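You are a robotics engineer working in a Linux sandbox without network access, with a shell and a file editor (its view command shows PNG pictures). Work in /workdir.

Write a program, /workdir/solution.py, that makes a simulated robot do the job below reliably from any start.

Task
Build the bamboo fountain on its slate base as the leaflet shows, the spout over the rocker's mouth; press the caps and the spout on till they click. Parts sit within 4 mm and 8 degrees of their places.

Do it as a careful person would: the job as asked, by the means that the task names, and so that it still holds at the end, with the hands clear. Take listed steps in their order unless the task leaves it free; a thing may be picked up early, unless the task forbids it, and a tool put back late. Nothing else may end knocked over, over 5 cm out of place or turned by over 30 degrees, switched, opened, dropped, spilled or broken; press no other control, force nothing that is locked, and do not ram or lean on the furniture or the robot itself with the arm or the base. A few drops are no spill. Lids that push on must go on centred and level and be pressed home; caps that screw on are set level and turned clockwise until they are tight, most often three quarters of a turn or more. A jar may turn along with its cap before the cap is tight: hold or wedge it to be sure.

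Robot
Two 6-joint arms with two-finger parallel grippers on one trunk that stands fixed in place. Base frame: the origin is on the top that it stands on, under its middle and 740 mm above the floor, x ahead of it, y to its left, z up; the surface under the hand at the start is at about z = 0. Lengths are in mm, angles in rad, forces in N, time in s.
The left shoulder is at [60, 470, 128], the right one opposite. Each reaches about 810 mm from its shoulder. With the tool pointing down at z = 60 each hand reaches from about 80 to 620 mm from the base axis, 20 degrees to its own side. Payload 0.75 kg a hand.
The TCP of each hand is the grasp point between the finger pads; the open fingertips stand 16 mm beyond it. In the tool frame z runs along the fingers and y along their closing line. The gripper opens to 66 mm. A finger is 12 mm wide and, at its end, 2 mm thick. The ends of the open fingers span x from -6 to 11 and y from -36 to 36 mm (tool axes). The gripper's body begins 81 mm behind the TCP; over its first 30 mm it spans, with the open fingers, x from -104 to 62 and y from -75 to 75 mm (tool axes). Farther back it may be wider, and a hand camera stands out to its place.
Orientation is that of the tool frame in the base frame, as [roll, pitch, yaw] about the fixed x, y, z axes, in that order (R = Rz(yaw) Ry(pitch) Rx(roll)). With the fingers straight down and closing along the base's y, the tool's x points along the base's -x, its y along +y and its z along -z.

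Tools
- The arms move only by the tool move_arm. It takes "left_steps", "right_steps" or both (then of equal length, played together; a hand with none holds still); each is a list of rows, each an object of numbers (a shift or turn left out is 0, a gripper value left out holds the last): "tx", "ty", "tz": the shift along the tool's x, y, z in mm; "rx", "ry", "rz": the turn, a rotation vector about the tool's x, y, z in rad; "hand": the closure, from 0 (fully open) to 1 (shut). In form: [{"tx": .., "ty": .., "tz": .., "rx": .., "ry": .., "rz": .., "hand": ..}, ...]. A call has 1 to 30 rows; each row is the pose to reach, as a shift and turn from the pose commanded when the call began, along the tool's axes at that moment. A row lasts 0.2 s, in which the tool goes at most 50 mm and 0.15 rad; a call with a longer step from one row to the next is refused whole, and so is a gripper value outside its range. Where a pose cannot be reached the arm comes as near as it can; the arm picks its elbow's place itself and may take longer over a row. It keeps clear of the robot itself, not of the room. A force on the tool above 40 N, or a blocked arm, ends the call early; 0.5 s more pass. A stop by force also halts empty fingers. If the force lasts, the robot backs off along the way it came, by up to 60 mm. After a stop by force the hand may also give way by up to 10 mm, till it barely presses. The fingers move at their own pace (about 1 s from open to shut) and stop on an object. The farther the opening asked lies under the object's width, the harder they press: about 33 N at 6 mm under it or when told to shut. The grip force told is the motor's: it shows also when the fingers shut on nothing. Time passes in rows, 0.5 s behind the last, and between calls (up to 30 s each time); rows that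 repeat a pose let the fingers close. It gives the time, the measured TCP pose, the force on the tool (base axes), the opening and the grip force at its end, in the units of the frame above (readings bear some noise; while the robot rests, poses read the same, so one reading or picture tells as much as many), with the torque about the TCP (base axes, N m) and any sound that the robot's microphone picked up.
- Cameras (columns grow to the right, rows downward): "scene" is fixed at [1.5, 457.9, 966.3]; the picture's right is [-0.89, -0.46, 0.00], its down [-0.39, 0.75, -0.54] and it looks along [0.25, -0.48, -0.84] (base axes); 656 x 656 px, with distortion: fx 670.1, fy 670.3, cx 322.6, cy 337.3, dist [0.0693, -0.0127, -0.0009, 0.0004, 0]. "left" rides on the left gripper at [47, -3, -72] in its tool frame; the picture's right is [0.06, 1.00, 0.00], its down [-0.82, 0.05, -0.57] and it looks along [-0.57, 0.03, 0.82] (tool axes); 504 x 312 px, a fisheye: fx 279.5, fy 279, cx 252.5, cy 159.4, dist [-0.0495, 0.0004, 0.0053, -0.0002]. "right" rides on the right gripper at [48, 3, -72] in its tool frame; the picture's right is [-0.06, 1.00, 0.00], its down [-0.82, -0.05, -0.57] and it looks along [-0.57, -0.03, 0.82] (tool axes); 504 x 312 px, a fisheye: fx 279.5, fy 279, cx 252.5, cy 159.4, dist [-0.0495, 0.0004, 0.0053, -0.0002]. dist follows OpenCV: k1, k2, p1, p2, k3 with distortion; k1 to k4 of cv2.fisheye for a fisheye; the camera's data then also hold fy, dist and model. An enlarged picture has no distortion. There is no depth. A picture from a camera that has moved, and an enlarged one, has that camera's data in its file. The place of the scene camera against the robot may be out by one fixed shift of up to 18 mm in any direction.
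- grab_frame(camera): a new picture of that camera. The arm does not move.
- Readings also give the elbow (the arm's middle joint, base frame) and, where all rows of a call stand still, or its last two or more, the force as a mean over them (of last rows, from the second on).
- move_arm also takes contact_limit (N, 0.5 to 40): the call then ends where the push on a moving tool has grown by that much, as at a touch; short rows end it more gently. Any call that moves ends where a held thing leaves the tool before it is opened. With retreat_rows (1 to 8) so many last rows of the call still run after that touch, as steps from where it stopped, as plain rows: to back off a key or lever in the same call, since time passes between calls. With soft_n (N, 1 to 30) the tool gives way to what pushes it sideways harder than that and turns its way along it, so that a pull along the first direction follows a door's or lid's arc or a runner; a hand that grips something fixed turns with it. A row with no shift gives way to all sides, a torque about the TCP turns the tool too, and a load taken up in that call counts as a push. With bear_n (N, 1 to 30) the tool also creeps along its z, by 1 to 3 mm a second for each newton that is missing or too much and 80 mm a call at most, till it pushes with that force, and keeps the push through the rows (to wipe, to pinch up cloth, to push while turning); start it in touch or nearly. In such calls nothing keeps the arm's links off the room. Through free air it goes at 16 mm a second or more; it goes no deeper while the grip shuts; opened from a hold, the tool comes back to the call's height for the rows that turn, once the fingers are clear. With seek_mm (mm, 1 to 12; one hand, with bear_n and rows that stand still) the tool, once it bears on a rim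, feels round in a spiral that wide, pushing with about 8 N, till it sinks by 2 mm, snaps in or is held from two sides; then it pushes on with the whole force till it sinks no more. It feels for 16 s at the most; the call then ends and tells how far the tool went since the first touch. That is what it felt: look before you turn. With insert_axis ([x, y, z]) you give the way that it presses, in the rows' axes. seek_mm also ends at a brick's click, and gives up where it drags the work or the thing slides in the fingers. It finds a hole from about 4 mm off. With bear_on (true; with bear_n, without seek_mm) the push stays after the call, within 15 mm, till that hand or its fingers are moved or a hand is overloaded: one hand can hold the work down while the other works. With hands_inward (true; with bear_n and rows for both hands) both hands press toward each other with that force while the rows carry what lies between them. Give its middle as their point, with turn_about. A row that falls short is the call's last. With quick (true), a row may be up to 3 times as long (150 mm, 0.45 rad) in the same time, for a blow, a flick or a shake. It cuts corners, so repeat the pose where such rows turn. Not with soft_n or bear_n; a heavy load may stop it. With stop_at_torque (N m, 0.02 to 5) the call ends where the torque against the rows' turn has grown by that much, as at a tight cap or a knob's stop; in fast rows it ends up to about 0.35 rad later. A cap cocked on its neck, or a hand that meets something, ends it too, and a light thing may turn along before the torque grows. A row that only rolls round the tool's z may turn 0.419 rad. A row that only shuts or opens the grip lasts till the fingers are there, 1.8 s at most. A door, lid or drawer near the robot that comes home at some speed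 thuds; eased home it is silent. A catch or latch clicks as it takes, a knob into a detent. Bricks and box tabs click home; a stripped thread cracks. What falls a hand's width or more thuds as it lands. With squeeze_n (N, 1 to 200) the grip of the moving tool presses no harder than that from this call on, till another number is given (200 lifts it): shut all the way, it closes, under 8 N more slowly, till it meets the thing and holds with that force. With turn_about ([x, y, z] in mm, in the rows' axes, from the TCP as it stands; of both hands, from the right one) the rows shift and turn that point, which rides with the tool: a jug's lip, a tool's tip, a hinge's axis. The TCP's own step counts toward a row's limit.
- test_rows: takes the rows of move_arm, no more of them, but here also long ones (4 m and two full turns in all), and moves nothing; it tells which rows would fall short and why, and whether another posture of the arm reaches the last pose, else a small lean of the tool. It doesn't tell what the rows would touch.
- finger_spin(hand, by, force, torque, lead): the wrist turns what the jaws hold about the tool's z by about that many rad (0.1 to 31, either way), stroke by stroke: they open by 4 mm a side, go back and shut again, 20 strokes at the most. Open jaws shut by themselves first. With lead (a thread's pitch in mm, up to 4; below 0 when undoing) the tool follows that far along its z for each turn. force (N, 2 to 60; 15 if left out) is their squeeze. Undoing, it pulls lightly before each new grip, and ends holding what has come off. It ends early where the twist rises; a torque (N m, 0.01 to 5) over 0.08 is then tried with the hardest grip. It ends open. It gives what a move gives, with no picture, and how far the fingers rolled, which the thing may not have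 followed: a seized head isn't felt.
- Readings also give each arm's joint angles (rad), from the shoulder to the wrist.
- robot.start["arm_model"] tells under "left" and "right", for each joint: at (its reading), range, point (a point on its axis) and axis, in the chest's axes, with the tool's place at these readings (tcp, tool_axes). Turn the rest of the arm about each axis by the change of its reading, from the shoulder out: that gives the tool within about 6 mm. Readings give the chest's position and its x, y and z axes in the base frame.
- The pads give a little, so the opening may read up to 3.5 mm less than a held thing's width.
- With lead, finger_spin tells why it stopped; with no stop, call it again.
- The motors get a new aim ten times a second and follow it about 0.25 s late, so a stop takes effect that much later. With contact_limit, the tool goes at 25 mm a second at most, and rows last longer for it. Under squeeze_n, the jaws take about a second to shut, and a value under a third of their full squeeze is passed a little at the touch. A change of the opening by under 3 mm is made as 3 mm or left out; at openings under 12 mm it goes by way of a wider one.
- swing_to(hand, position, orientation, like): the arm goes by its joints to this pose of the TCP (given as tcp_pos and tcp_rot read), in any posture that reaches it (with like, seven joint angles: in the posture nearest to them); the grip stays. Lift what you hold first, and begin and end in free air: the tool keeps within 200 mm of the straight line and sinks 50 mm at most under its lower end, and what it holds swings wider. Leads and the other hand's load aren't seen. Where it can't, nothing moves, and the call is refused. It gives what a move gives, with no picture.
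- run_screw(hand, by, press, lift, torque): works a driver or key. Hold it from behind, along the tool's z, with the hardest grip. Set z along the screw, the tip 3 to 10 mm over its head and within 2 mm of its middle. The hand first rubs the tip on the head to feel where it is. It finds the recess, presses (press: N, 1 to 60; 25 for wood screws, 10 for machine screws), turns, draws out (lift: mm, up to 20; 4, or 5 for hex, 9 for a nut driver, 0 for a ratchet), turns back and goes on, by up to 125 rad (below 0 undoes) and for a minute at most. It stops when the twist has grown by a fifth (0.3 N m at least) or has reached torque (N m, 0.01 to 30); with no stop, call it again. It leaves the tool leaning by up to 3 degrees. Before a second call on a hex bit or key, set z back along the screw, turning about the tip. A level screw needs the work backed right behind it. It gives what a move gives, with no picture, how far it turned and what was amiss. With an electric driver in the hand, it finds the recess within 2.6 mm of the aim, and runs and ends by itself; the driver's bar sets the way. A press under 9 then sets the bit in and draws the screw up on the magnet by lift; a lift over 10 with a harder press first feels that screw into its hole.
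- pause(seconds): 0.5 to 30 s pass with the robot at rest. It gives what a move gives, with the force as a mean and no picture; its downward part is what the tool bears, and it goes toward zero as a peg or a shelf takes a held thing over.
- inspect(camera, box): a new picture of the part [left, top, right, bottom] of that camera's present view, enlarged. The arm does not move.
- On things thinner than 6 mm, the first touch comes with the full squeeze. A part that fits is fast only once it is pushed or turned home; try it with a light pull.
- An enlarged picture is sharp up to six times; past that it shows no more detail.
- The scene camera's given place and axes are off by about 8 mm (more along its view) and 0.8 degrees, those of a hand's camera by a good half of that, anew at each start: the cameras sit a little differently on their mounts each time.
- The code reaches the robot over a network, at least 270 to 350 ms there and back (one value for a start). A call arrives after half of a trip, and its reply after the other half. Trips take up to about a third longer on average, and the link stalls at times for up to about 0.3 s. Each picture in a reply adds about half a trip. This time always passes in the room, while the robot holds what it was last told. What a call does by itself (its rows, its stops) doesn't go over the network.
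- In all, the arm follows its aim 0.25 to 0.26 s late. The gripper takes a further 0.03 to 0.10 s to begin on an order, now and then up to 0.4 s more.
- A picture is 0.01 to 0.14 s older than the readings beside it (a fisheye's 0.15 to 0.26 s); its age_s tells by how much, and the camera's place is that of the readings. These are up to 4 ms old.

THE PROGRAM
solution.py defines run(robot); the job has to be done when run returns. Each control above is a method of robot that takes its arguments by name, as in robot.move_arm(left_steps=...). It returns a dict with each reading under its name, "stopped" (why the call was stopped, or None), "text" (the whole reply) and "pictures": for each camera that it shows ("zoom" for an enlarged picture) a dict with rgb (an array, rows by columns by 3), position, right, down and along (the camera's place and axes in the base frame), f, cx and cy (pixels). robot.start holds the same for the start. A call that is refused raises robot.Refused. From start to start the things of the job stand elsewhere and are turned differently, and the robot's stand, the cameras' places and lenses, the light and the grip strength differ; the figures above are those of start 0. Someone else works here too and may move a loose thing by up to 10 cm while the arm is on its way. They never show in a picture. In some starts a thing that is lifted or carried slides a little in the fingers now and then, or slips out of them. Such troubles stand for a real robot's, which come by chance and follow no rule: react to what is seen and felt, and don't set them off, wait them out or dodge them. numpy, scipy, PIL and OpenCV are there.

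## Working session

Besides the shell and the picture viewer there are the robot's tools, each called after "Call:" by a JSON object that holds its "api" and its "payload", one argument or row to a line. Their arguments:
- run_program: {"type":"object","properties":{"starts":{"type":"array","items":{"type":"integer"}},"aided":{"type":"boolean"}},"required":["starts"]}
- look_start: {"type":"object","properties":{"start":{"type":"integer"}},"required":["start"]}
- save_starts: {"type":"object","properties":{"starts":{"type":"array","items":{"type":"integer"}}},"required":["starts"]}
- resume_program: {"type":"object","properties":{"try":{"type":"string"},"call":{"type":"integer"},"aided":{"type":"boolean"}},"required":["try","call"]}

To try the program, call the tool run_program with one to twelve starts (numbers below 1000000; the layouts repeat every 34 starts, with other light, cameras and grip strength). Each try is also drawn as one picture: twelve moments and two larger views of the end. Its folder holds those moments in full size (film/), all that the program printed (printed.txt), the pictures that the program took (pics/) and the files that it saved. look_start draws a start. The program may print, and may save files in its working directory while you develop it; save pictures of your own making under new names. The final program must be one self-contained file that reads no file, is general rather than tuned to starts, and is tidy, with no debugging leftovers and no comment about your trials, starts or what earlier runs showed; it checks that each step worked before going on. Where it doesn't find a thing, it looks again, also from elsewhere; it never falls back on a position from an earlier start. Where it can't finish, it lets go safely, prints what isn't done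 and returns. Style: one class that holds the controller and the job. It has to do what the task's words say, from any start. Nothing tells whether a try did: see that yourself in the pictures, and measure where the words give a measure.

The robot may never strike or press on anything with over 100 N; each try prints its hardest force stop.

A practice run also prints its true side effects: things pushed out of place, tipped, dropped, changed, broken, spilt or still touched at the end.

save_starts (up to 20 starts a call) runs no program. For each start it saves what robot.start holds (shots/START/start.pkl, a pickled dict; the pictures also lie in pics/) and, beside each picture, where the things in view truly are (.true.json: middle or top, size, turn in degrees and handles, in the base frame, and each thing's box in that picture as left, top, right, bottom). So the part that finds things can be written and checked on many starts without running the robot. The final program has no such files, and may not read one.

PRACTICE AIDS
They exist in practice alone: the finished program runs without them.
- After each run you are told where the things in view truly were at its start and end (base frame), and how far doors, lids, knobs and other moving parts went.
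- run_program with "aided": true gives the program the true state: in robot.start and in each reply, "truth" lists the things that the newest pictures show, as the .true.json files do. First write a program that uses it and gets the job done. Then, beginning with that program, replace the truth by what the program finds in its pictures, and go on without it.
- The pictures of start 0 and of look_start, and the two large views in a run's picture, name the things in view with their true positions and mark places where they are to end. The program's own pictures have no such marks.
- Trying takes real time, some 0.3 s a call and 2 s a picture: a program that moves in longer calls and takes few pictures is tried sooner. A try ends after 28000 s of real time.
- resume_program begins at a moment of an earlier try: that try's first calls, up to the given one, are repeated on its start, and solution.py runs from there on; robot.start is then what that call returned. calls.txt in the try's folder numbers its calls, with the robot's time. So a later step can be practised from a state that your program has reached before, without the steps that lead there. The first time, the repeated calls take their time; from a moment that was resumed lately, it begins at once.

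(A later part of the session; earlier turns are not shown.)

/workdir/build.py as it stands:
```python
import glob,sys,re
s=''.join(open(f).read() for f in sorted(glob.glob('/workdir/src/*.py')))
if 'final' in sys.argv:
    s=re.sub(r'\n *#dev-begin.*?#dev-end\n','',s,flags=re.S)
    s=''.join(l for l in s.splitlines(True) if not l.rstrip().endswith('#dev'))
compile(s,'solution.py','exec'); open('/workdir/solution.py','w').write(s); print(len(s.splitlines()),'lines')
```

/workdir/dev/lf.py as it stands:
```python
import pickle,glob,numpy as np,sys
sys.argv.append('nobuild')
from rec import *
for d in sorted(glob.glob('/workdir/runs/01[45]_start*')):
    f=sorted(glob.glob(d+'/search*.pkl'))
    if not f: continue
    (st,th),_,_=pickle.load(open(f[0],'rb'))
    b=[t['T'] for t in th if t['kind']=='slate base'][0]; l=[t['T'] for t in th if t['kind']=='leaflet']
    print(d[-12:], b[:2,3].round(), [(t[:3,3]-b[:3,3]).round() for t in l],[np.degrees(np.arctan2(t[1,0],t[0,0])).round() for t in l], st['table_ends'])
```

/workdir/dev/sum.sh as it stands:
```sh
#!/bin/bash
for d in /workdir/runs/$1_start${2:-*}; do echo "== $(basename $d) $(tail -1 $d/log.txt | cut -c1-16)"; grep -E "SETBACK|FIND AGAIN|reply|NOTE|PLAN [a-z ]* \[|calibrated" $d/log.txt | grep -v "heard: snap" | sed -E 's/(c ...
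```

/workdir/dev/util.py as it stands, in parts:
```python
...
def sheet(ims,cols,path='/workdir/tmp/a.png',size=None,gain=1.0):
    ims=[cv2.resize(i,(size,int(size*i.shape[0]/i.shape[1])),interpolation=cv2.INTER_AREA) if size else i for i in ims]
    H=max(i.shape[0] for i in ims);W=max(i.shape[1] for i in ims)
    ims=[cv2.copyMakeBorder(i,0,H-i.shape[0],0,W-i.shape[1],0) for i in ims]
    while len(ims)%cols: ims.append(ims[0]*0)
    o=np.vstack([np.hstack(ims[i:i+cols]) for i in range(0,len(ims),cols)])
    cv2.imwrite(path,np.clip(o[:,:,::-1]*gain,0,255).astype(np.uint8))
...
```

Call:
{"api": "run_program", "payload": {
  "starts": [48,34,36,37,38,40,42,46,49,50]
}}

```text
start 48: the program ran to its end; ended at 1058 s after 535 calls; force stops 0; side effects: none; picture: runs/016_start48/film.png
truly, at the start (base frame, mm): catch bowl middle [285.0, -166.0, 15.0], turned -88.0 degrees; knocking stone middle [277.0, -329.0, 18.0], turned -105.0 degrees; forked post middle [346.0, 526.0, 14.0], turned -154.0 degrees; forked post middle [151.0, 246.0, 14.0], turned -18.0 degrees; bamboo rocker middle [426.0, -227.0, 15.0], turned -90.0 degrees; bamboo column middle [100.0, -76.0, 50.0], turned 154.0 degrees; corded collar middle [453.0, -456.0, 7.0], turned 134.0 degrees; short cane middle [471.0, 184.0, 33.0], turned -130.0 degrees; medium cane middle [235.0, 343.0, 48.0], turned -90.0 degrees; long cane middle [235.0, 297.0, 57.0], turned -90.0 degrees; longest cane middle [235.0, 389.0, 66.0], turned -90.0 degrees; fence rail middle [460.0, 297.0, 6.0], turned -160.0 degrees; post cap middle [196.0, -193.0, 11.0], turned 101.0 degrees; post cap middle [102.0, -287.0, 11.0], turned -116.0 degrees; bamboo spout middle [457.0, 87.0, 12.0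], turned -112.0 degrees; slate base middle [307.0, 30.0, 80.0], turned -90.0 degrees
truly, at the end (base frame, mm): catch bowl middle [300.0, 107.0, 30.0], turned -60.0 degrees; knocking stone middle [301.0, -71.0, 33.0], turned -110.0 degrees; forked post middle [346.0, 526.0, 14.0], turned -154.0 degrees; forked post middle [336.0, 25.0, 59.0], turned 90.0 degrees; bamboo rocker middle [426.0, -227.0, 15.0], turned -90.0 degrees; bamboo column middle [356.0, 96.0, 72.0], turned 170.0 degrees; corded collar middle [356.0, 97.0, 129.0], turned -105.0 degrees; short cane middle [362.0, -88.0, 39.0], turned -171.0 degrees; medium cane middle [363.0, -62.0, 48.0], turned 103.0 degrees; long cane middle [362.0, -36.0, 57.0], turned 31.0 degrees; longest cane middle [362.0, -10.0, 66.0], turned -44.0 degrees; fence rail middle [363.0, -49.0, 53.0], turned 90.0 degrees; post cap middle [196.0, -193.0, 11.0], turned 101.0 degrees; post cap middle [102.0, -287.0, 11.0], turned -116.0 degrees; bamboo spout middle [578.0, 427.0, 12.0], turned -96.0 degrees; bamboo holder middle [270.0, 320.0, 11.0], turned -90.0 degrees
Setback: no hand can get at the post
Setback: no hand can get at the post
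Setback: no hand can get at the post
Setback: no hand can get at the post
Setback: no hand can get at the post
Setback: no hand can get at the post
Setback: no hand can get at the post
Not in place: post, rocker, cap, cap, spout

start 34: the program ran to its end; ended at 733 s after 281 calls; force stops 0; side effects: none; picture: runs/016_start34/film.png
truly, at the start (base frame, mm): catch bowl middle [314.0, -642.0, 15.0], turned 52.0 degrees; knocking stone middle [656.0, -410.0, 18.0], turned 152.0 degrees; forked post middle [509.0, 248.0, 14.0], turned 151.0 degrees; forked post middle [395.0, 312.0, 14.0], turned -121.0 degrees; bamboo rocker middle [470.0, -446.0, 15.0], turned -91.0 degrees; bamboo column middle [279.0, -469.0, 50.0], turned -143.0 degrees; corded collar middle [226.0, -233.0, 7.0], turned 105.0 degrees; short cane middle [155.0, 319.0, 33.0], turned 85.0 degrees; medium cane middle [285.0, 193.0, 48.0], turned -90.0 degrees; long cane middle [285.0, 147.0, 57.0], turned -90.0 degrees; longest cane middle [285.0, 239.0, 66.0], turned -90.0 degrees; fence rail middle [127.0, 92.0, 6.0], turned 42.0 degrees; post cap middle [362.0, -422.0, 11.0], turned 83.0 degrees; post cap middle [143.0, -229.0, 11.0], turned 39.0 degrees; bamboo spout middle [138.0, -108.0, 12.0], turned 146.0 degrees; slate base middle [357.0, -120.0, 80.0], turned -90.0 degrees
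truly, at the end (base frame, mm): catch bowl middle [314.0, -642.0, 15.0], turned 52.0 degrees; knocking stone middle [656.0, -410.0, 18.0], turned 152.0 degrees; forked post middle [509.0, 248.0, 14.0], turned 151.0 degrees; forked post middle [476.0, 438.0, 14.0], turned -72.0 degrees; bamboo rocker middle [470.0, -446.0, 15.0], turned -91.0 degrees; bamboo column middle [279.0, -469.0, 50.0], turned -143.0 degrees; corded collar middle [226.0, -233.0, 7.0], turned 105.0 degrees; short cane middle [346.0, 515.0, 8.0], turned 89.0 degrees; medium cane middle [285.0, 193.0, 48.0], turned -90.0 degrees; long cane middle [285.0, 147.0, 57.0], turned -90.0 degrees; longest cane middle [285.0, 239.0, 66.0], turned -90.0 degrees; fence rail middle [127.0, 92.0, 6.0], turned 42.0 degrees; post cap middle [362.0, -422.0, 11.0], turned 83.0 degrees; post cap middle [143.0, -229.0, 11.0], turned 39.0 degrees; bamboo spout middle [138.0, -108.0, 12.0], turned 146.0 degrees; bamboo holder middle [320.0, 170.0, 11.0], turned -90.0 degrees
Setback: no hand can get at the short cane
Setback: no hand can get at the short cane
Setback: no hand can get at the short cane
Setback: no hand can get at the short cane
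Setback: no hand can get at the short cane
Setback: no hand can get at the short cane
Setback: no hand can get at the short cane
Not in place: short cane, medium cane, long cane, longest cane, rail, column, collar, stone, bowl, post, post, rocker, cap, cap, spout

start 36: the program ran to its end; ended at 1624 s after 915 calls; force stops 0; side effects: none; picture: runs/016_start36/film.png
truly, at the start (base frame, mm): catch bowl middle [208.0, 12.0, 15.0], turned -74.0 degrees; knocking stone middle [209.0, -449.0, 18.0], turned 26.0 degrees; forked post middle [474.0, 314.0, 14.0], turned -172.0 degrees; forked post middle [172.0, 136.0, 14.0], turned -144.0 degrees; bamboo rocker middle [511.0, -357.0, 15.0], turned -71.0 degrees; bamboo column middle [286.0, -103.0, 50.0], turned 41.0 degrees; corded collar middle [506.0, -55.0, 7.0], turned -75.0 degrees; short cane middle [526.0, 291.0, 33.0], turned -20.0 degrees; medium cane middle [285.0, 393.0, 48.0], turned -90.0 degrees; long cane middle [285.0, 347.0, 57.0], turned -90.0 degrees; longest cane middle [285.0, 439.0, 66.0], turned -90.0 degrees; fence rail middle [179.0, 316.0, 6.0], turned 69.0 degrees; post cap middle [177.0, -375.0, 11.0], turned -120.0 degrees; post cap middle [333.0, -320.0, 11.0], turned 1.0 degrees; bamboo spout middle [479.0, 476.0, 12.0], turned -122.0 degrees; slate base middle [357.0, 80.0, 80.0], turned -90.0 degrees
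truly, at the end (base frame, mm): catch bowl middle [350.0, 158.0, 30.0], turned 53.0 degrees; knocking stone middle [351.0, -22.0, 33.0], turned 175.0 degrees; forked post middle [315.0, 75.0, 59.0], turned 90.0 degrees; forked post middle [386.0, 75.0, 59.0], turned 91.0 degrees; bamboo rocker middle [350.0, 63.0, 90.0], turned -90.0 degrees; bamboo column middle [406.0, 145.0, 72.0], turned 63.0 degrees; corded collar middle [406.0, 145.0, 129.0], turned -32.0 degrees; short cane middle [412.0, -38.0, 39.0], turned -64.0 degrees; medium cane middle [412.0, -12.0, 48.0], turned -57.0 degrees; long cane middle [412.0, 14.0, 57.0], turned -134.0 degrees; longest cane middle [412.0, 40.0, 66.0], turned -133.0 degrees; fence rail middle [412.0, 1.0, 53.0], turned -90.0 degrees; post cap middle [315.0, 75.0, 113.0], turned 27.0 degrees; post cap middle [386.0, 75.0, 113.0], turned 170.0 degrees; bamboo spout middle [386.0, 146.0, 157.0], turned -90.0 degrees; bamboo holder middle [320.0, 370.0, 11.0], turned -90.0 degrees
Setback: the left arm stopped: stopped in row 7 (left hand): the held thing left the tool; the commanded pose is now the measured one
The fountain is built.

start 37: the program ran to its end; ended at 1525 s after 824 calls; force stops 0; side effects: none; picture: runs/016_start37/film.png
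truly, at the start (base frame, mm): catch bowl middle [225.0, -72.0, 15.0], turned -178.0 degrees; knocking stone middle [89.0, -241.0, 18.0], turned 40.0 degrees; forked post middle [158.0, 173.0, 14.0], turned -49.0 degrees; forked post middle [184.0, 75.0, 14.0], turned 83.0 degrees; bamboo rocker middle [411.0, -244.0, 15.0], turned -97.0 degrees; bamboo column middle [282.0, -154.0, 50.0], turned 179.0 degrees; corded collar middle [181.0, -236.0, 7.0], turned 92.0 degrees; short cane middle [578.0, 267.0, 33.0], turned -154.0 degrees; medium cane middle [285.0, 343.0, 48.0], turned -90.0 degrees; long cane middle [285.0, 297.0, 57.0], turned -90.0 degrees; longest cane middle [285.0, 389.0, 66.0], turned -90.0 degrees; fence rail middle [435.0, 298.0, 6.0], turned 48.0 degrees; post cap middle [411.0, -447.0, 11.0], turned -34.0 degrees; post cap middle [340.0, -445.0, 11.0], turned 121.0 degrees; bamboo spout middle [429.0, 406.0, 12.0], turned 8.0 degrees; slate base middle [357.0, 30.0, 80.0], turned -90.0 degrees
truly, at the end (base frame, mm): catch bowl middle [349.0, 107.0, 30.0], turned -127.0 degrees; knocking stone middle [350.0, -72.0, 33.0], turned -26.0 degrees; forked post middle [314.0, 25.0, 59.0], turned 90.0 degrees; forked post middle [387.0, 25.0, 59.0], turned 90.0 degrees; bamboo rocker middle [351.0, 13.0, 90.0], turned -90.0 degrees; bamboo column middle [406.0, 95.0, 72.0], turned -154.0 degrees; corded collar middle [406.0, 95.0, 129.0], turned 139.0 degrees; short cane middle [412.0, -88.0, 39.0], turned -167.0 degrees; medium cane middle [412.0, -62.0, 48.0], turned 134.0 degrees; long cane middle [412.0, -36.0, 57.0], turned -16.0 degrees; longest cane middle [412.0, -10.0, 66.0], turned -62.0 degrees; fence rail middle [412.0, -49.0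, 53.0], turned -90.0 degrees; post cap middle [315.0, 26.0, 114.0], turned 32.0 degrees; post cap middle [387.0, 25.0, 114.0], turned -66.0 degrees; bamboo spout middle [386.0, 96.0, 157.0], turned -91.0 degrees; bamboo holder middle [320.0, 320.0, 11.0], turned -90.0 degrees
Setback: the left arm stopped: stopped in row 7 (left hand): the held thing left the tool; the commanded pose is now the measured one
The fountain is built.

start 38: the program ran to its end; ended at 1387 s after 813 calls; force stops 0; side effects: none; picture: runs/016_start38/film.png
truly, at the start (base frame, mm): catch bowl middle [350.0, -255.0, 15.0], turned 118.0 degrees; knocking stone middle [212.0, -101.0, 18.0], turned 81.0 degrees; forked post middle [486.0, 4.0, 14.0], turned -130.0 degrees; forked post middle [425.0, 308.0, 14.0], turned 52.0 degrees; bamboo rocker middle [525.0, -295.0, 15.0], turned 173.0 degrees; bamboo column middle [367.0, -164.0, 50.0], turned 39.0 degrees; corded collar middle [171.0, 129.0, 7.0], turned 4.0 degrees; short cane middle [219.0, 163.0, 33.0], turned 60.0 degrees; medium cane middle [301.0, 399.0, 48.0], turned -101.0 degrees; long cane middle [292.0, 354.0, 57.0], turned -101.0 degrees; longest cane middle [310.0, 444.0, 66.0], turned -101.0 degrees; fence rail middle [509.0, 351.0, 6.0], turned -42.0 degrees; post cap middle [100.0, -271.0, 11.0], turned 129.0 degrees; post cap middle [261.0, -225.0, 11.0], turned 82.0 degrees; bamboo spout middle [123.0, 217.0, 12.0], turned 128.0 degrees; slate base middle [357.0, 30.0, 80.0], turned -90.0 degrees
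truly, at the end (base frame, mm): catch bowl middle [351.0, 108.0, 30.0], turned 98.0 degrees; knocking stone middle [351.0, -73.0, 33.0], turned 32.0 degrees; forked post middle [314.0, 25.0, 59.0], turned 90.0 degrees; forked post middle [386.0, 25.0, 59.0], turned 90.0 degrees; bamboo rocker middle [350.0, 13.0, 90.0], turned -90.0 degrees; bamboo column middle [407.0, 95.0, 72.0], turned 78.0 degrees; corded collar middle [406.0, 96.0, 129.0], turned 23.0 degrees; short cane middle [412.0, -88.0, 39.0], turned 75.0 degrees; medium cane middle [412.0, -62.0, 48.0], turned 133.0 degrees; long cane middle [412.0, -36.0, 57.0], turned -123.0 degrees; longest cane middle [412.0, -10.0, 66.0], turned -165.0 degrees; fence rail middle [413.0, -50.0, 53.0], turned -90.0 degrees; post cap middle [314.0, 25.0, 113.0], turned 38.0 degrees; post cap middle [386.0, 25.0, 113.0], turned -16.0 degrees; bamboo spout middle [386.0, 96.0, 157.0], turned -90.0 degrees; bamboo holder middle [331.0, 370.0, 11.0], turned -101.0 degrees
The fountain is built.

start 40: the program ran to its end; ended at 1647 s after 867 calls; force stops 0; side effects: none; picture: runs/016_start40/film.png
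truly, at the start (base frame, mm): catch bowl middle [177.0, -131.0, 15.0], turned -5.0 degrees; knocking stone middle [246.0, -490.0, 18.0], turned -96.0 degrees; forked post middle [359.0, 449.0, 14.0], turned -151.0 degrees; forked post middle [103.0, 208.0, 14.0], turned -166.0 degrees; bamboo rocker middle [459.0, -292.0, 15.0], turned -104.0 degrees; bamboo column middle [452.0, -428.0, 50.0], turned 32.0 degrees; corded collar middle [306.0, -309.0, 7.0], turned 20.0 degrees; short cane middle [153.0, 43.0, 33.0], turned 110.0 degrees; medium cane middle [278.0, 264.0, 48.0], turned -96.0 degrees; long cane middle [273.0, 219.0, 57.0], turned -96.0 degrees; longest cane middle [283.0, 310.0, 66.0], turned -96.0 degrees; fence rail middle [524.0, 272.0, 6.0], turned -64.0 degrees; post cap middle [326.0, -230.0, 11.0], turned 11.0 degrees; post cap middle [168.0, -363.0, 11.0], turned -85.0 degrees; bamboo spout middle [434.0, 198.0, 12.0], turned -20.0 degrees; slate base middle [357.0, -20.0, 80.0], turned -90.0 degrees
truly, at the end (base frame, mm): catch bowl middle [102.0, -147.0, 15.0], turned 93.0 degrees; knocking stone middle [350.0, -122.0, 33.0], turned -49.0 degrees; forked post middle [359.0, 449.0, 14.0], turned -151.0 degrees; forked post middle [103.0, 208.0, 14.0], turned -166.0 degrees; bamboo rocker middle [459.0, -292.0, 15.0], turned -104.0 degrees; bamboo column middle [406.0, 47.0, 72.0], turned 180.0 degrees; corded collar middle [407.0, 46.0, 129.0], turned -9.0 degrees; short cane middle [413.0, -138.0, 39.0], turned 16.0 degrees; medium cane middle [412.0, -112.0, 48.0], turned 112.0 degrees; long cane middle [412.0, -86.0, 57.0], turned -105.0 degrees; longest cane middle [412.0, -60.0, 66.0], turned -98.0 degrees; fence rail middle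 [412.0, -99.0, 53.0], turned 91.0 degrees; post cap middle [326.0, -230.0, 11.0], turned 11.0 degrees; post cap middle [168.0, -363.0, 11.0], turned -85.0 degrees; bamboo spout middle [434.0, 198.0, 12.0], turned -20.0 degrees; bamboo holder middle [310.0, 238.0, 11.0], turned -96.0 degrees
Setback: the fingers missed the rail
Setback: the right arm stopped: stopped in row 7 (right hand): the held thing left the tool; the commanded pose is now the measured one
Not in place: bowl, post, post, rocker, cap, cap, spout

start 42: the program ran to its end; ended at 1329 s after 775 calls; force stops 0; side effects: none; picture: runs/016_start42/film.png
truly, at the start (base frame, mm): catch bowl middle [203.0, -168.0, 15.0], turned 116.0 degrees; knocking stone middle [279.0, -58.0, 18.0], turned -34.0 degrees; forked post middle [224.0, 376.0, 14.0], turned 19.0 degrees; forked post middle [519.0, 528.0, 14.0], turned -13.0 degrees; bamboo rocker middle [493.0, -233.0, 15.0], turned 97.0 degrees; bamboo column middle [416.0, -77.0, 50.0], turned 44.0 degrees; corded collar middle [289.0, -384.0, 7.0], turned -63.0 degrees; short cane middle [584.0, 445.0, 33.0], turned 161.0 degrees; medium cane middle [285.0, 443.0, 48.0], turned -90.0 degrees; long cane middle [285.0, 397.0, 57.0], turned -90.0 degrees; longest cane middle [285.0, 489.0, 66.0], turned -90.0 degrees; fence rail middle [497.0, 253.0, 6.0], turned 77.0 degrees; post cap middle [172.0, 114.0, 11.0], turned -31.0 degrees; post cap middle [195.0, -39.0, 11.0], turned 165.0 degrees; bamboo spout middle [465.0, 409.0, 12.0], turned -81.0 degrees; slate base middle [357.0, 130.0, 80.0], turned -90.0 degrees
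truly, at the end (base frame, mm): catch bowl middle [351.0, 207.0, 30.0], turned 179.0 degrees; knocking stone middle [350.0, 29.0, 33.0], turned -34.0 degrees; forked post middle [387.0, 124.0, 59.0], turned 90.0 degrees; forked post middle [315.0, 124.0, 59.0], turned 90.0 degrees; bamboo rocker middle [350.0, 112.0, 90.0], turned -90.0 degrees; bamboo column middle [407.0, 195.0, 72.0], turned 77.0 degrees; corded collar middle [407.0, 196.0, 129.0], turned -81.0 degrees; short cane middle [413.0, 11.0, 39.0], turned 123.0 degrees; medium cane middle [413.0, 38.0, 48.0], turned -166.0 degrees; long cane middle [413.0, 64.0, 57.0], turned -149.0 degrees; longest cane middle [413.0, 89.0, 66.0], turned -122.0 degrees; fence rail middle [413.0, 50.0, 53.0], turned 90.0 degrees; post cap middle [387.0, 124.0, 113.0], turned 7.0 degrees; post cap middle [315.0, 124.0, 113.0], turned -165.0 degrees; bamboo spout middle [386.0, 196.0, 157.0], turned -89.0 degrees; bamboo holder middle [320.0, 420.0, 11.0], turned -90.0 degrees
The fountain is built.

start 46: the program ran to its end; ended at 1420 s after 836 calls; force stops 0; side effects: none; picture: runs/016_start46/film.png
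truly, at the start (base frame, mm): catch bowl middle [387.0, -412.0, 15.0], turned -21.0 degrees; knocking stone middle [520.0, -374.0, 18.0], turned -73.0 degrees; forked post middle [433.0, 344.0, 14.0], turned 177.0 degrees; forked post middle [198.0, 90.0, 14.0], turned -45.0 degrees; bamboo rocker middle [460.0, -208.0, 15.0], turned -90.0 degrees; bamboo column middle [289.0, -185.0, 50.0], turned 17.0 degrees; corded collar middle [209.0, -64.0, 7.0], turned 175.0 degrees; short cane middle [253.0, -105.0, 33.0], turned -13.0 degrees; medium cane middle [281.0, 405.0, 48.0], turned -89.0 degrees; long cane middle [282.0, 359.0, 57.0], turned -89.0 degrees; longest cane middle [280.0, 451.0, 66.0], turned -89.0 degrees; fence rail middle [74.0, 328.0, 6.0], turned -172.0 degrees; post cap middle [141.0, -40.0, 11.0], turned -155.0 degrees; post cap middle [222.0, -216.0, 11.0], turned -69.0 degrees; bamboo spout middle [513.0, 352.0, 12.0], turned 8.0 degrees; slate base middle [357.0, 80.0, 80.0], turned -90.0 degrees
truly, at the end (base frame, mm): catch bowl middle [350.0, 159.0, 30.0], turned -134.0 degrees; knocking stone middle [350.0, -22.0, 33.0], turned -66.0 degrees; forked post middle [315.0, 74.0, 59.0], turned 90.0 degrees; forked post middle [387.0, 75.0, 59.0], turned 90.0 degrees; bamboo rocker middle [350.0, 62.0, 90.0], turned -90.0 degrees; bamboo column middle [406.0, 145.0, 72.0], turned 15.0 degrees; corded collar middle [406.0, 145.0, 129.0], turned -144.0 degrees; short cane middle [412.0, -38.0, 39.0], turned -33.0 degrees; medium cane middle [412.0, -12.0, 48.0], turned -74.0 degrees; long cane middle [412.0, 14.0, 57.0], turned -105.0 degrees; longest cane middle [412.0, 40.0, 66.0], turned -119.0 degrees; fence rail middle [412.0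, 0.0, 53.0], turned -90.0 degrees; post cap middle [387.0, 75.0, 113.0], turned -124.0 degrees; post cap middle [314.0, 75.0, 114.0], turned -108.0 degrees; bamboo spout middle [386.0, 146.0, 157.0], turned -90.0 degrees; bamboo holder middle [317.0, 383.0, 11.0], turned -89.0 degrees
The fountain is built.

start 49: the program ran to its end; ended at 1739 s after 927 calls; force stops 0; side effects: none; picture: runs/016_start49/film.png
truly, at the start (base frame, mm): catch bowl middle [442.0, -92.0, 15.0], turned -79.0 degrees; knocking stone middle [199.0, -411.0, 18.0], turned -51.0 degrees; forked post middle [103.0, 180.0, 14.0], turned -52.0 degrees; forked post middle [273.0, 482.0, 52.0], turned -130.0 degrees; bamboo rocker middle [379.0, -246.0, 15.0], turned 95.0 degrees; bamboo column middle [58.0, -313.0, 50.0], turned -48.0 degrees; corded collar middle [425.0, -401.0, 7.0], turned -25.0 degrees; short cane middle [466.0, 307.0, 33.0], turned -143.0 degrees; medium cane middle [211.0, 340.0, 48.0], turned -88.0 degrees; long cane middle [212.0, 294.0, 57.0], turned -88.0 degrees; longest cane middle [209.0, 386.0, 66.0], turned -88.0 degrees; fence rail middle [358.0, 399.0, 6.0], turned -103.0 degrees; post cap middle [300.0, -385.0, 11.0], turned -97.0 degrees; post cap middle [214.0, -162.0, 11.0], turned -101.0 degrees; bamboo spout middle [374.0, 239.0, 12.0], turned -139.0 degrees; slate base middle [307.0, 30.0, 80.0], turned -90.0 degrees
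truly, at the end (base frame, mm): catch bowl middle [300.0, 109.0, 30.0], turned -122.0 degrees; knocking stone middle [301.0, -72.0, 33.0], turned 81.0 degrees; forked post middle [264.0, 25.0, 59.0], turned -90.0 degrees; forked post middle [336.0, 25.0, 59.0], turned -90.0 degrees; bamboo rocker middle [301.0, 12.0, 90.0], turned -90.0 degrees; bamboo column middle [357.0, 96.0, 72.0], turned 131.0 degrees; corded collar middle [356.0, 95.0, 129.0], turned 53.0 degrees; short cane middle [362.0, -88.0, 39.0], turned -168.0 degrees; medium cane middle [362.0, -62.0, 48.0], turned -44.0 degrees; long cane middle [362.0, -36.0, 57.0], turned -124.0 degrees; longest cane middle [362.0, -10.0, 66.0], turned -78.0 degrees; fence rail middle [363.0, -50.0, 53.0], turned -90.0 degrees; post cap middle [264.0, 25.0, 113.0], turned -59.0 degrees; post cap middle [336.0, 25.0, 113.0], turned -51.0 degrees; bamboo spout middle [336.0, 96.0, 157.0], turned -90.0 degrees; bamboo holder middle [246.0, 318.0, 11.0], turned -88.0 degrees
Setback: the left arm stopped: stopped in row 8 (left hand): the held thing left the tool; the commanded pose is now the measured one
The fountain is built.

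start 50: the program ran to its end; ended at 1499 s after 833 calls; force stops 0; side effects: none; picture: runs/016_start50/film.png
truly, at the start (base frame, mm): catch bowl middle [231.0, -350.0, 15.0], turned 93.0 degrees; knocking stone middle [284.0, -232.0, 18.0], turned 9.0 degrees; forked post middle [107.0, 62.0, 14.0], turned -77.0 degrees; forked post middle [88.0, 226.0, 14.0], turned -75.0 degrees; bamboo rocker middle [390.0, -240.0, 15.0], turned -97.0 degrees; bamboo column middle [305.0, -410.0, 50.0], turned 180.0 degrees; corded collar middle [205.0, -161.0, 7.0], turned 154.0 degrees; short cane middle [437.0, 459.0, 33.0], turned -62.0 degrees; medium cane middle [248.0, 309.0, 48.0], turned -78.0 degrees; long cane middle [258.0, 264.0, 57.0], turned -78.0 degrees; longest cane middle [238.0, 354.0, 66.0], turned -78.0 degrees; fence rail middle [437.0, 255.0, 6.0], turned -131.0 degrees; post cap middle [142.0, -95.0, 11.0], turned -59.0 degrees; post cap middle [156.0, -362.0, 11.0], turned 143.0 degrees; bamboo spout middle [459.0, 91.0, 12.0], turned 135.0 degrees; slate base middle [307.0, 30.0, 80.0], turned -90.0 degrees
truly, at the end (base frame, mm): catch bowl middle [300.0, 109.0, 30.0], turned -118.0 degrees; knocking stone middle [301.0, -72.0, 33.0], turned -33.0 degrees; forked post middle [264.0, 25.0, 59.0], turned 90.0 degrees; forked post middle [336.0, 25.0, 59.0], turned 90.0 degrees; bamboo rocker middle [301.0, 13.0, 90.0], turned -91.0 degrees; bamboo column middle [356.0, 97.0, 72.0], turned 20.0 degrees; corded collar middle [356.0, 96.0, 129.0], turned -168.0 degrees; short cane middle [362.0, -88.0, 39.0], turned -135.0 degrees; medium cane middle [363.0, -62.0, 48.0], turned -48.0 degrees; long cane middle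 [362.0, -36.0, 57.0], turned -37.0 degrees; longest cane middle [362.0, -11.0, 66.0], turned -71.0 degrees; fence rail middle [363.0, -49.0, 53.0], turned -90.0 degrees; post cap middle [336.0, 25.0, 113.0], turned -38.0 degrees; post cap middle [264.0, 25.0, 113.0], turned 61.0 degrees; bamboo spout middle [336.0, 96.0, 157.0], turned -91.0 degrees; bamboo holder middle [287.0, 294.0, 11.0], turned -78.0 degrees
The fountain is built.
```

```bash
cd /workdir && cp -r src tmp/src_016; cat tmp/odd.txt | cut -c1-300; cd dev; for s in 48 34 40; do bash sum.sh 016 $s 150 | uniq -f3 | head -45; done; sed -i 's/01\[45\]_start/016_start/' lf.py; python lf.py
```

```text
28 ok 31s 3 (-1.3, 'collar', 'lower/sink/follow') collar right [ 129. -120.  0.] cost 2.65; post left final cost 4.1
29 ok 34s 2 (-3.0, 'post', 'lower/sink/follow') odd column [-1. 0. 0.]; post left [209. 270. 14.] cost 6.53; post left [188. 280. 14.] cost 4.69
30 ok 31s 0 (-1.8, 'post', 'lower/sink/follow') odd short cane [-1.  0.  0.1]; post right [314. 75.  7.] cost 6.1; spout left [562. 366. 15.] cost 9.36; spout left [594. 549.  0.] cost 4.51
31 ok 38s 0 (-0.6, 'rail', 'lower/sink/follow') odd stone [0. 0. 1.]; odd cap [-1. 0. 0.]; post left [ 65. 124. 14.] cost 6.89; post left [464. 538. 14.] cost 6.28; post right [314. 75.  7.] cost 3.61
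32 ok 18s 2 (-0.5, 'rail', 'lower/sink/follow') odd post [-0. 1. 0.]; odd cap [-1. 0. 0.]; cap left [299. 558. 18.] cost 4.2
33 FAIL rail[array([731., 550.,  12.])] 44s 0 (1.9, 'spout', 'lower/sink/follow') odd rail [0. 1. 0.]; odd cap [0. 0. 1.]; spout left [109. 205. 15.] cost 2.07; DRAG rail; SETBACK no hand can get at the rail; DRAG rail; SETBACK no hand can get at the rail; DRAG rail; SETBACK no hand can get at the r
34 ok 24s 0 (-3.6, 'rail', 'lower/sink/follow') odd rail [0. 0. 1.]; odd post [0.7 0.7 0. ]; odd cap [0. 0. 1.]; post left [623. 436. 14.] cost 4.29
35 ok 17s 2 (-3.6, 'rail', 'lower/sink/follow') odd spout [-1.  0.2 0. ]
36 FAIL rocker[array([ 273., -255.,   15.])] 182s 0 (-3.6, 'rail', 'lower/sink/follow') odd rocker [ 0. 0. -1.]; odd post [-0. 1. 0.]; odd stone [ 0. 0. -1.]; stone left [516. 437. 20.] cost 4.86; DRAG rocker; cap right [ 93. -223.  0.] cost 0.08; DRAG rocker; cap right [ 359. -426.  0.] cost 0.01; 
37 ok 33s 0 (-0.5, 'rail', 'lower/sink/follow') odd rail [0. 0. 1.]; odd post [0. 0. 1.]; odd cap [0. 0. 1.]; rail left [173. -11.  0.] cost 2.55; post left [604. 410. 14.] cost 4.46; spout right [ 257. -291.  15.] cost 6.97
38 FAIL rocker[array([ 308., -314.,   15.])] 83s 0 (-3.6, 'rail', 'lower/sink/follow') odd rocker [ 0. 0. -1.]; odd post [-1. 0. 0.]; odd column [0. 0. 1.]; post left [274. 588. 14.] cost 5.28; post left [125. 147. 14.] cost 7.63; post right [264. 25.  7.] cost 3.93; DRAG rocker
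39 ok 24s 6 (-2.7, 'medium cane', 'take/withdraw/follow') odd rocker [0. 0. 1.]; odd stone [0. 0. 1.]; odd cap [-1. 0. 0.]; spout left [469. 403.  0.] cost 4.55
40 ok 42s 1 (-14.6, 'spout', 'recover/let_go/grip') odd rail [0. 0. 1.]; odd post [-1. 0. 0.]; odd column [0. 0. 1.]; odd short cane [0. 0. 1.]; odd bowl [0. 0. 1.]; short cane left [ 412. -160.  6.] cost 6.33; post left [183. 256. 14.] cost 4.55; post left [400. 478. 14.] cost 4.52; spout right [ 2
41 FAIL rail[array([737., 547.,  12.])] 55s 0 (1.8, 'post', 'lower/sink/follow') odd rocker [ 0. 0. -1.]; odd rail [0. 1. 0.]; odd post [ 0. 0. -1.]; odd column [-1. 0. 0.]; post left [517. 627. 14.] cost 0.91; DRAG rail; SETBACK no hand can get at the rail; DRAG rail; SETBACK no hand can get at the
42 ok 19s 2 (-0.5, 'rail', 'lower/sink/follow') odd short cane [0. 0. 1.]; odd collar [0. 0. 1.]; spout left [170. 254.  0.] cost 4.69
43 ok 30s 0 (-3.6, 'rail', 'lower/sink/follow') odd post [-1. 0. 0.]; post right [314. 25.  7.] cost 3.83; post left [585. 581. 14.] cost 4.84
44 ok 32s 0 (-4.2, 'post', 'lower/sink/follow') odd spout [0. 0. 1.]; post right [ 497. -522.  14.] cost 7.87; post left [538. 387. 14.] cost 7.28; post left [314. 25.  7.] cost 4.0
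45 FAIL rail[array([116., 262.,  12.])] 78s 0 (3.9, 'medium cane', 'take/withdraw/follow') odd rail [0. 1. 0.]; odd bowl [-0.9 0.  0.5]; odd cap [-1. 0. 0.]; DRAG rail
46 ok 26s 2 (-1.7, 'rail', 'lower/sink/follow') odd spout [-1.  0.2 0. ]; odd short cane [0. 0. 1.]; rail left [ 111. -196.  0.] cost 2.83; post right [ 248. -267.  14.] cost 4.72
47 ok 44s 2 (-4.2, 'post', 'lower/sink/follow') odd rocker [0. 0. 1.]; odd short cane [0. 0. 1.]; post left [520. 464. 14.] cost 0.65; rail left [187. 64.  0.] cost 2.82; post left [152. -50. 14.] cost 7.3; post right [314. -25.  7.] cost 3.89; post left [ 94. -159.  14.] cost 4.13
48 FAIL rocker[array([ 404., -160.,   15.])] 58s 0 (-1.3, 'collar', 'lower/sink/follow') odd rocker [ 0. 0. -1.]; odd post [-0. 1. 0.]; odd column [-1. 0. 0.]; odd spout [0. 0. 1.]; collar right [109. 94.  0.] cost 2.64; DRAG rocker
49 ok 25s 0 (-0.5, 'rail', 'lower/sink/follow') odd short cane [0. 0. 1.]; odd cap [-1. 0. 0.]; rail left [147. 28.  0.] cost 2.55
== 016_start48 [1057.6 c 142] E
[  96.3 c   6] calibrated left [1, 3, 1, 3, 9, 5, 160, 3, 6, 6, 1]
[ 180.5 c   9] calibrated right [2, 2, 2, 3, 2, 7, 5, 5, 2, 2, 1]
[ 303.6 c  40] PLAN spout left [595. 438.  15.] cost 2.53
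[ 947.6 c  77] SETBACK no hand can get at the post
[ 963.6 c  86] SETBACK no hand can get at the post
[ 986.9 c  99] SETBACK no hand can get at the post
[ 986.9 c 108] SETBACK no hand can get at the post
[ 986.9 c 120] SETBACK no hand can get at the post
[ 986.9 c 129] SETBACK no hand can get at the post
[ 986.9 c 141] SETBACK no hand can get at the post
== 016_start34 [ 733.0 c  87] E
[  98.7 c   6] calibrated left [6, 2, 7, 2, 8, 2, 4, 18, 7, 2, 3]
[ 184.1 c   9] calibrated right [3, 1, 1, 1, 7, 2, 6, 2, 1, 3, 3]
[ 462.4 c  50] PLAN short cane left [ 418. -170.    6.] cost 5.88
[ 480.2 c  51] NOTE moved holder
[ 480.2 c  51] FIND AGAIN ['holder', 'longest cane', 'long cane', 'medium cane'] [327.309 159.58   -0.228]
[ 535.7 c  58] PLAN short cane left [280. 421.   6.] cost 7.68
[ 593.6 c  64] PLAN post left [534. 442.  14.] cost 0.66
[ 691.6 c  75] SETBACK no hand can get at the short cane
[ 701.0 c  77] SETBACK no hand can get at the short cane
[ 708.0 c  79] SETBACK no hand can get at the short cane
[ 708.0 c  80] SETBACK no hand can get at the short cane
[ 708.0 c  82] SETBACK no hand can get at the short cane
[ 708.0 c  84] SETBACK no hand can get at the short cane
[ 708.0 c  86] SETBACK no hand can get at the short cane
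== 016_start40 [1646.7 c 144] E
[ 109.0 c   5] calibrated left [4, 3, 2, 4, 2, 6, 1, 3, 5, 6, 1]
[ 222.1 c   9] calibrated right [2, 2, 1, 2, 4, 3, 1, 5, 1, 1, 3]
[ 622.4 c  55] PLAN rail left [163. -28.   0.] cost 2.55
[ 644.2 c  56] SETBACK the fingers missed the rail
[ 655.0 c  59] PLAN rail left [181.  28.   0.] cost 3.01
[ 661.1 c  60] NOTE moved rail
[ 661.1 c  60] FIND AGAIN ['rail'] [545.083 274.133  -0.856]
[ 681.7 c  64] PLAN rail left [168.  47.   0.] cost 3.12
[ 990.3 c  75]    reply: right stopped in row 7 (right hand): the held thing left the tool; the commanded pose is now the measured one ['heard: thud',
[ 990.3 c  75] SETBACK the right arm stopped: stopped in row 7 (right hand): the held thing left the tool; the commanded pose is now the measured one
[ 999.3 c  75] FIND AGAIN ['bowl'] [ 211.561 -102.766  220.935]
/016_start34 [ 356. -130.] [array([222.,  50.,  -3.])] [np.float64(-5.0)] [-790.  530.]
/016_start36 [344.  72.] [array([214., -77.,   0.])] [np.float64(-2.0)] [-570.  710.]
/016_start37 [342.  36.] [array([191., -86.,  -4.])] [np.float64(-2.0)] [-630.  560.]
/016_start38 [355.  42.] [array([223.,   0.,  -5.])] [np.float64(1.0)] [-610.  690.]
/016_start40 [370. -18.] [array([ 211., -130.,   -1.])] [np.float64(0.0)] [-650.  650.]
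/016_start42 [336. 132.] [array([ 238., -105.,   -3.])] [np.float64(-1.0)] [-530.  730.]
/016_start46 [348.  70.] [array([ 207., -115.,   -8.])] [np.float64(1.0)] [-580.  670.]
/016_start48 [295.  23.] [array([227., -45.,  -3.])] [np.float64(2.0)] [-620.  530.]
/016_start49 [304.  27.] [array([208.,  52.,  -2.])] [np.float64(-0.0)] [-620.  660.]
/016_start50 [323.  37.] [array([235., -20.,  -3.])] [np.float64(1.0)] [-610.  600.]
```

```bash
cd /workdir && sed -n '/PLAN short cane/,$p' runs/016_start34/log.txt | cut -c1-250 | head -60; echo; sed -n '/FIND AGAIN \[.bowl/,$p' runs/016_start40/log.txt | cut -c1-200 | head -40
```

```text
[ 462.4 c  50] PLAN short cane left [ 418. -170.    6.] cost 5.88 pad [ 0.  0. 52.] z [ 0.747  0.456 -0.484] [ 0.748 -0.437 -0.5  ] 30 30
[ 480.2 c  51]   v028 locate short cane 1.00/13 0.95/156 0.00/0 0.00/0 strain 2.11
[ 480.2 c  51]     moved [ 0.013 -0.35  -0.533] [-3.617 -0.608  1.296] trim [0.737 0.879 1.297] fill [0.996 0.91 ] match 0.93
[ 480.2 c  51]     board slate base 1.0 0.97 [0.993 0.002]
[ 480.2 c  51]     board holder 0.89 0.97 [4.211 0.042]
[ 480.2 c  51] NOTE moved holder
[ 480.2 c  51] FIND AGAIN ['holder', 'longest cane', 'long cane', 'medium cane'] [327.309 159.58   -0.228]
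[ 509.7 c  52]   findings 4
[ 509.7 c  52]   rivals 0.91 []
[ 509.7 c  52] found holder [328.5 160.4  10.3] z [0. 0. 1.] fill 0.9 match 0.91 shown 3.98
[ 535.7 c  52] search 29 8 views; MB 421
[ 535.7 c  56]   findings 56
[ 535.7 c  56]   rivals 0.91 [0.681]
[ 535.7 c  56] found longest cane [293.  228.6  65.3] z [-0. -0.  1.] fill 0.83 match 0.91 shown 3.54
[ 535.7 c  56]   rivals 0.91 [0.678]
[ 535.7 c  56] found long cane [292.6 136.6  56.5] z [-0.  0.  1.] fill 0.8 match 0.91 shown 3.44
[ 535.7 c  56]   rivals 0.8 [0.802]
[ 535.7 c  56] found medium cane [293.1 182.7  47.4] z [0. 0. 1.] fill 0.83 match 0.8 shown 3.27
[ 535.7 c  58] PLAN short cane left [280. 421.   6.] cost 7.68 pad [ 0.  0. 52.] z [ 0.342  0.616 -0.71 ] [-0.648  0.102 -0.755] 30 30
[ 558.2 c  59]   v030 locate short cane 0.00/0 0.96/165 0.91/189 0.00/0 strain 2.14
[ 558.2 c  59]     moved [-0.065 -1.986 -0.816] [-0.229 -0.081  0.91 ] trim [ 1.077 -0.445  0.762] fill [0.    0.954 0.97 ] match 0.92
[ 558.2 c  59]     board slate base 1.0 0.97 [0.892 0.001]
[ 567.8 c  59]   gripped short cane 10.4 of 12 31.0 [[-0.2, -0.2, -1.7], [1.4, 1.0, -1.0], [-0.7, -0.1, 0.0]]
[ 576.6 c  59]   v031 load short cane 0.00/0 0.92/138 0.77/138 0.00/0 strain 1.65
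[ 576.6 c  59]     grip [-0.467  0.107  0.33 ] [ 0.447  0.472 -0.365] trim [ 1.02  -0.598 -0.479] [-0.023 -0.137  0.044] tip [ 1.078 -1.073 -0.752] match 0.83
[ 580.4 c  60]   v032 load short cane 0.00/0 0.93/138 0.83/144 0.00/0 strain 1.3
[ 580.4 c  60]     grip [-0.     0.281  1.024] [ 0.027  0.297 -0.144] trim [ 0.758 -0.24  -0.168] [-0.026 -0.163  0.049] tip [ 0.13  -0.014 -0.854] match 0.86
[ 580.4 c  60]     align [ 1.342 -1.285  5.453] 0.23 [[-1.2, 1.4, -6.4]]
[ 586.7 c  60]     lower [(2.0, -0.3, -1.0, 2.5, 2.3), (-2.0, -0.5, -0.4, -0.2, 5.4), (-3.0, -0.5, -0.4, -0.2, 7.6)]
[ 593.6 c  61]   v033 locate short cane 0.00/0 0.85/179 0.71/157 0.00/0 strain 2.81
[ 593.6 c  61]     moved [ 0.69   3.813 -1.356] [-0.086  0.32   1.033] trim [ 0.746 -0.576  3.102] fill [0.    0.923 0.901] match 0.77
[ 593.6 c  61] RESULT short cane [-554.212  -78.305    4.521] [4.105 0.019] False
[ 593.6 c  64] PLAN post left [534. 442.  14.] cost 0.66 pad [ 0.  0. 72.] z [ 0.22  -0.127 -0.967] [ 0.273 -0.003 -0.962] 46 46
[ 607.2 c  65]   v034 locate post 1.00/17 0.93/328 0.90/290 0.00/0 strain 2.3
[ 607.2 c  65]     moved [0.509 0.546 0.393] [-0.312 -0.156  0.325] trim [ 1.113 -0.016 -0.781] fill [1.    0.941 0.864] match 0.91
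[ 607.2 c  65]     board slate base 1.0 0.97 [0.834 0.001]
[ 617.5 c  65]   gripped post 26.5 of 28 30.5 [[0.1, 0.5, 1.9], [1.7, -1.3, 0.0], [1.0, 0.1, 0.6]]
[ 624.5 c  65]   v035 load post 0.00/0 0.91/243 0.97/272 0.00/0 strain 1.27
[ 624.5 c  65]     grip [-0.159  0.631  0.203] [ 0.162  0.173 -0.256] trim [ 0.728 -0.3    0.57 ] [-0.008  0.027 -0.018] tip [0.67  0.555 0.076] match 0.93
[ 627.6 c  66]   v036 load post 0.00/0 0.90/243 0.93/273 0.00/0 strain 0.86
[ 627.6 c  66]     grip [-0.038 -0.492  0.022] [-0.172  0.095 -0.045] trim [0.502 0.145 0.205] [ 0.029  0.03  -0.064] tip [ 0.676 -0.289  0.086] match 0.91
[ 627.6 c  66]     align [ 0.189 -0.566  6.114] 0.27 [[0.5, 0.3, -5.9]]
[ 633.6 c  66]     lower [(2.0, 0.0, -1.0, 1.4, 3.6), (-2.0, 1.0, -0.6, 1.9, 9.2), (-3.0, 1.2, -0.5, 2.1, 11.4)]
[ 640.2 c  67]   v037 locate post 0.00/0 0.95/315 0.88/308 0.00/0 strain 1.66
[ 640.2 c  67]     moved [0.507 1.131 0.78 ] [-10.143  -3.611  -0.041] trim [ 0.603 -0.214 -0.623] fill [0.    0.96  0.936] match 0.9
[ 640.2 c  67] RESULT post [-574.5    174.732   15.064] [1.464 0.188] False
[ 650.5 c  68]   v038 locate short cane 0.00/0 0.91/124 0.88/193 0.00/0 strain 1.26
[ 650.5 c  68]     moved [-0.322  0.308  3.582] [ 0.051 -0.332 -0.48 ] trim [ 0.143  0.092 -0.234] fill [0.    0.93  0.896] match 0.88
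[ 666.7 c  69]   v039 locate short cane 0.00/0 0.94/197 0.73/199 0.00/0 strain 4.98
[ 666.7 c  69]     moved [-2.716  9.504  1.582] [-0.076 -0.216 21.8  ] trim [ 0.306 -0.363 -1.419] fill [0.    0.923 0.915] match 0.83
[ 666.7 c  69] RESULT short cane [-606.266  -80.637    5.982] [10.01  0.38] False
[ 674.9 c  72]   v040 locate short cane 0.00/0 0.96/44 0.75/199 0.00/0 strain 1.06
[ 674.9 c  72]     moved [-0.387  0.146  1.732] [0.131 0.15  0.383] trim [0.644 0.149 0.397] fill [0.    0.998 0.87 ] match 0.77
[ 691.6 c  72]   v041 locate short cane 0.00/0 0.92/193 0.81/197 0.00/0 strain 1.76
[ 691.6 c  72]     moved [-5.967 -0.074  0.687] [ 0.061  0.273 -1.013] trim [ 0.503  0.09  -0.947] fill [0.    0.918 0.902] match 0.85
[ 691.6 c  72] RESULT short cane [-628.053  -36.055    6.813] [6.007 0.018] False
[ 691.6 c  75] SETBACK no hand can get at the short cane
[ 701.0 c  77] SETBACK no hand can get at the short cane
[ 708.0 c  79] SETBACK no hand can get at the short cane
[ 708.0 c  80] SETBACK no hand can get at the short cane

[ 999.3 c  75] FIND AGAIN ['bowl'] [ 211.561 -102.766  220.935]
[1025.2 c  76] search 75 6 views; MB 253
[1025.2 c  76]   findings 10
[1025.2 c  76]   rivals 0.84 [0.578]
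[1025.2 c  76] found bowl [155.6 -90.7  14.7] z [-0.   -0.02 -1.  ] fill 0.99 match 0.84 shown 3.0
[1039.8 c  79]   v076 locate bowl 0.99/38 1.00/170 1.00/134 1.00/10 strain 1.13
[1039.8 c  79]     moved [ 0.65   0.171 -0.289] [ 1.392 -0.711 -0.443] trim [ 0.373  0.246 -0.401] fill [0.787 0.934 0.99 ] match 0.98
[1056.6 c  80]   v077 locate bowl 0.96/48 1.00/171 0.96/182 1.00/10 strain 5.63
[1056.6 c  80]     moved [ 0.257 27.367  0.071] [ 1.038 -0.331  0.376] trim [-0.009 -0.242 -0.019] fill [0.944 0.936 0.988] match 0.96
[1056.6 c  80] RESULT bowl [ 100.621 -213.654   29.814] [27.368  0.019] False
[1067.6 c  82]   v078 locate bowl 1.00/7 0.98/171 0.98/129 1.00/32 strain 1.42
[1067.6 c  82]     moved [ 0.098 -0.029 -0.629] [0.311 0.538 0.724] trim [ 0.503 -0.101 -0.398] fill [0.    0.943 0.993] match 0.96
[1083.6 c  83]   v079 locate bowl 1.00/15 0.99/172 0.86/142 0.00/0 strain 6.24
[1083.6 c  83]     moved [20.383 22.497 -0.189] [-0.03  -0.043  1.699] trim [-0.733 -0.561  0.458] fill [0.62  0.927 0.996] match 0.92
[1083.6 c  83] RESULT bowl [ 117.046 -232.138   29.625] [30.359  0.001] False
[1093.5 c  86]   v080 locate bowl 1.00/52 0.99/172 0.96/129 1.00/19 strain 1.43
[1093.5 c  86]     moved [ 0.075  0.974 -0.151] [ 0.489 -0.083  0.258] trim [ 0.236 -0.29  -0.739] fill [0.924 0.907 0.994] match 0.97
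[1110.4 c  86]   v081 locate bowl 1.00/19 0.97/171 1.00/184 1.00/2 strain 1.9
[1110.4 c  86]     moved [-5.516  1.902 -0.359] [ 0.751 -0.154  4.126] trim [0.367 0.272 0.344] fill [0.    0.924 0.994] match 0.97
[1110.4 c  86] RESULT bowl [  76.383 -198.88    29.265] [5.845 0.013] False
[1122.0 c  89]   v082 locate bowl 0.00/0 0.98/169 1.00/130 0.00/0 strain 1.16
[1122.0 c  89]     moved [ 0.046 -0.625 -0.307] [-1.118 -0.127 -1.007] trim [ 0.168 -0.324 -0.757] fill [0.    0.918 0.982] match 0.97
[1137.8 c  89]   v083 locate bowl 0.99/26 0.97/169 0.94/184 0.00/0 strain 4.74
[1137.8 c  89]     moved [15.79  16.189 -0.059] [-0.927 -0.427 -2.363] trim [-0.193  0.034  0.34 ] fill [0.89  0.946 0.988] match 0.94
[1137.8 c  89] RESULT bowl [  98.886 -222.049   29.207] [22.615  0.018] False
[1149.7 c  92]   v084 locate bowl 1.00/40 0.98/171 1.00/130 1.00/19 strain 1.36
[1149.7 c  92]     moved [0.157 0.446 0.334] [ 0.599  0.388 -0.18 ] trim [ 0.421  0.481 -0.52 ] fill [0.868 0.942 0.993] match 0.97
[1165.5 c  92]   v085 locate bowl 1.00/63 0.97/172 0.96/183 0.00/0 strain 4.81
[1165.5 c  92]     moved [14.186 18.053  0.061] [0.191 0.575 2.813] trim [-0.059 -0.351  0.037] fill [0.95  0.898 0.99 ] match 0.96
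[1165.5 c  92] RESULT bowl [ 119.83  -246.559   29.269] [22.96   0.011] False
[1174.6 c  95]   v086 locate bowl 1.00/63 0.98/172 0.93/125 0.00/0 strain 1.47
[1174.6 c  95]     moved [0.095 0.166 0.081] [ 0.322 -0.047 -0.065] trim [ 0.161 -0.26  -0.932] fill [0.949 0.883 0.992] match 0.95
[1190.0 c  95]   v087 locate bowl 0.98/38 1.00/171 1.00/185 0.00/0 strain 3.04
[1190.0 c  95]     moved [-12.374   5.421  -0.122] [ 0.579 -0.336 -3.962] trim [0.695 0.622 0.142] fill [0.91  0.9   0.993] match 0.98
[1190.0 c  95] RESULT bowl [ 114.466 -204.039   29.146] [13.51   0.012] False
[1196.8 c  98]   v088 locate bowl 0.00/0 1.00/170 1.00/132 0.00/0 strain 0.98
[1196.8 c  98]     moved [-0.196 -0.645 -0.481] [-0.222  0.031 -0.199] trim [ 0.251  0.051 -0.529] fill [0.    0.902 0.992] match 0.98
[1212.6 c  98]   v089 locate bowl 1.00/38 0.97/169 0.96/183 0.00/0 strain 4.75
[1212.6 c  98]     moved [19.782  9.93   0.142] [-0.599  0.133  7.156] trim [0.477 0.363 0.03 ] fill [0.942 0.901 0.985] match 0.96
[1212.6 c  98] RESULT bowl [ 125.503 -235.      29.289] [22.135  0.01 ] False
```

```bash
cd /workdir/dev && ls ../runs/016_start48/pics | head -5; cat > t17.py <<'E'
from rec import *
ims=[]
for s in (48,37,50,34):
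    f=sorted(glob.glob(f'../runs/016_start{s}/pics/*scene.png')+glob.glob(f'../runs/016_start{s}/film/*'))
    print(f[:2]); ims.append(cv2.imread([k for k in f if 'scene' in k or 1][0])[:,:,::-1])
sheet(ims,4,size=480)
E
python t17.py nobuild
```

```text
000_left.json
000_left.png
000_right.json
000_right.png
000_scene.json
['../runs/016_start48/film/00_0s.png', '../runs/016_start48/film/01_35s.png']
['../runs/016_start37/film/00_0s.png', '../runs/016_start37/film/01_47s.png']
['../runs/016_start50/film/00_0s.png', '../runs/016_start50/film/01_52s.png']
['../runs/016_start34/film/00_0s.png', '../runs/016_start34/film/01_29s.png']
```

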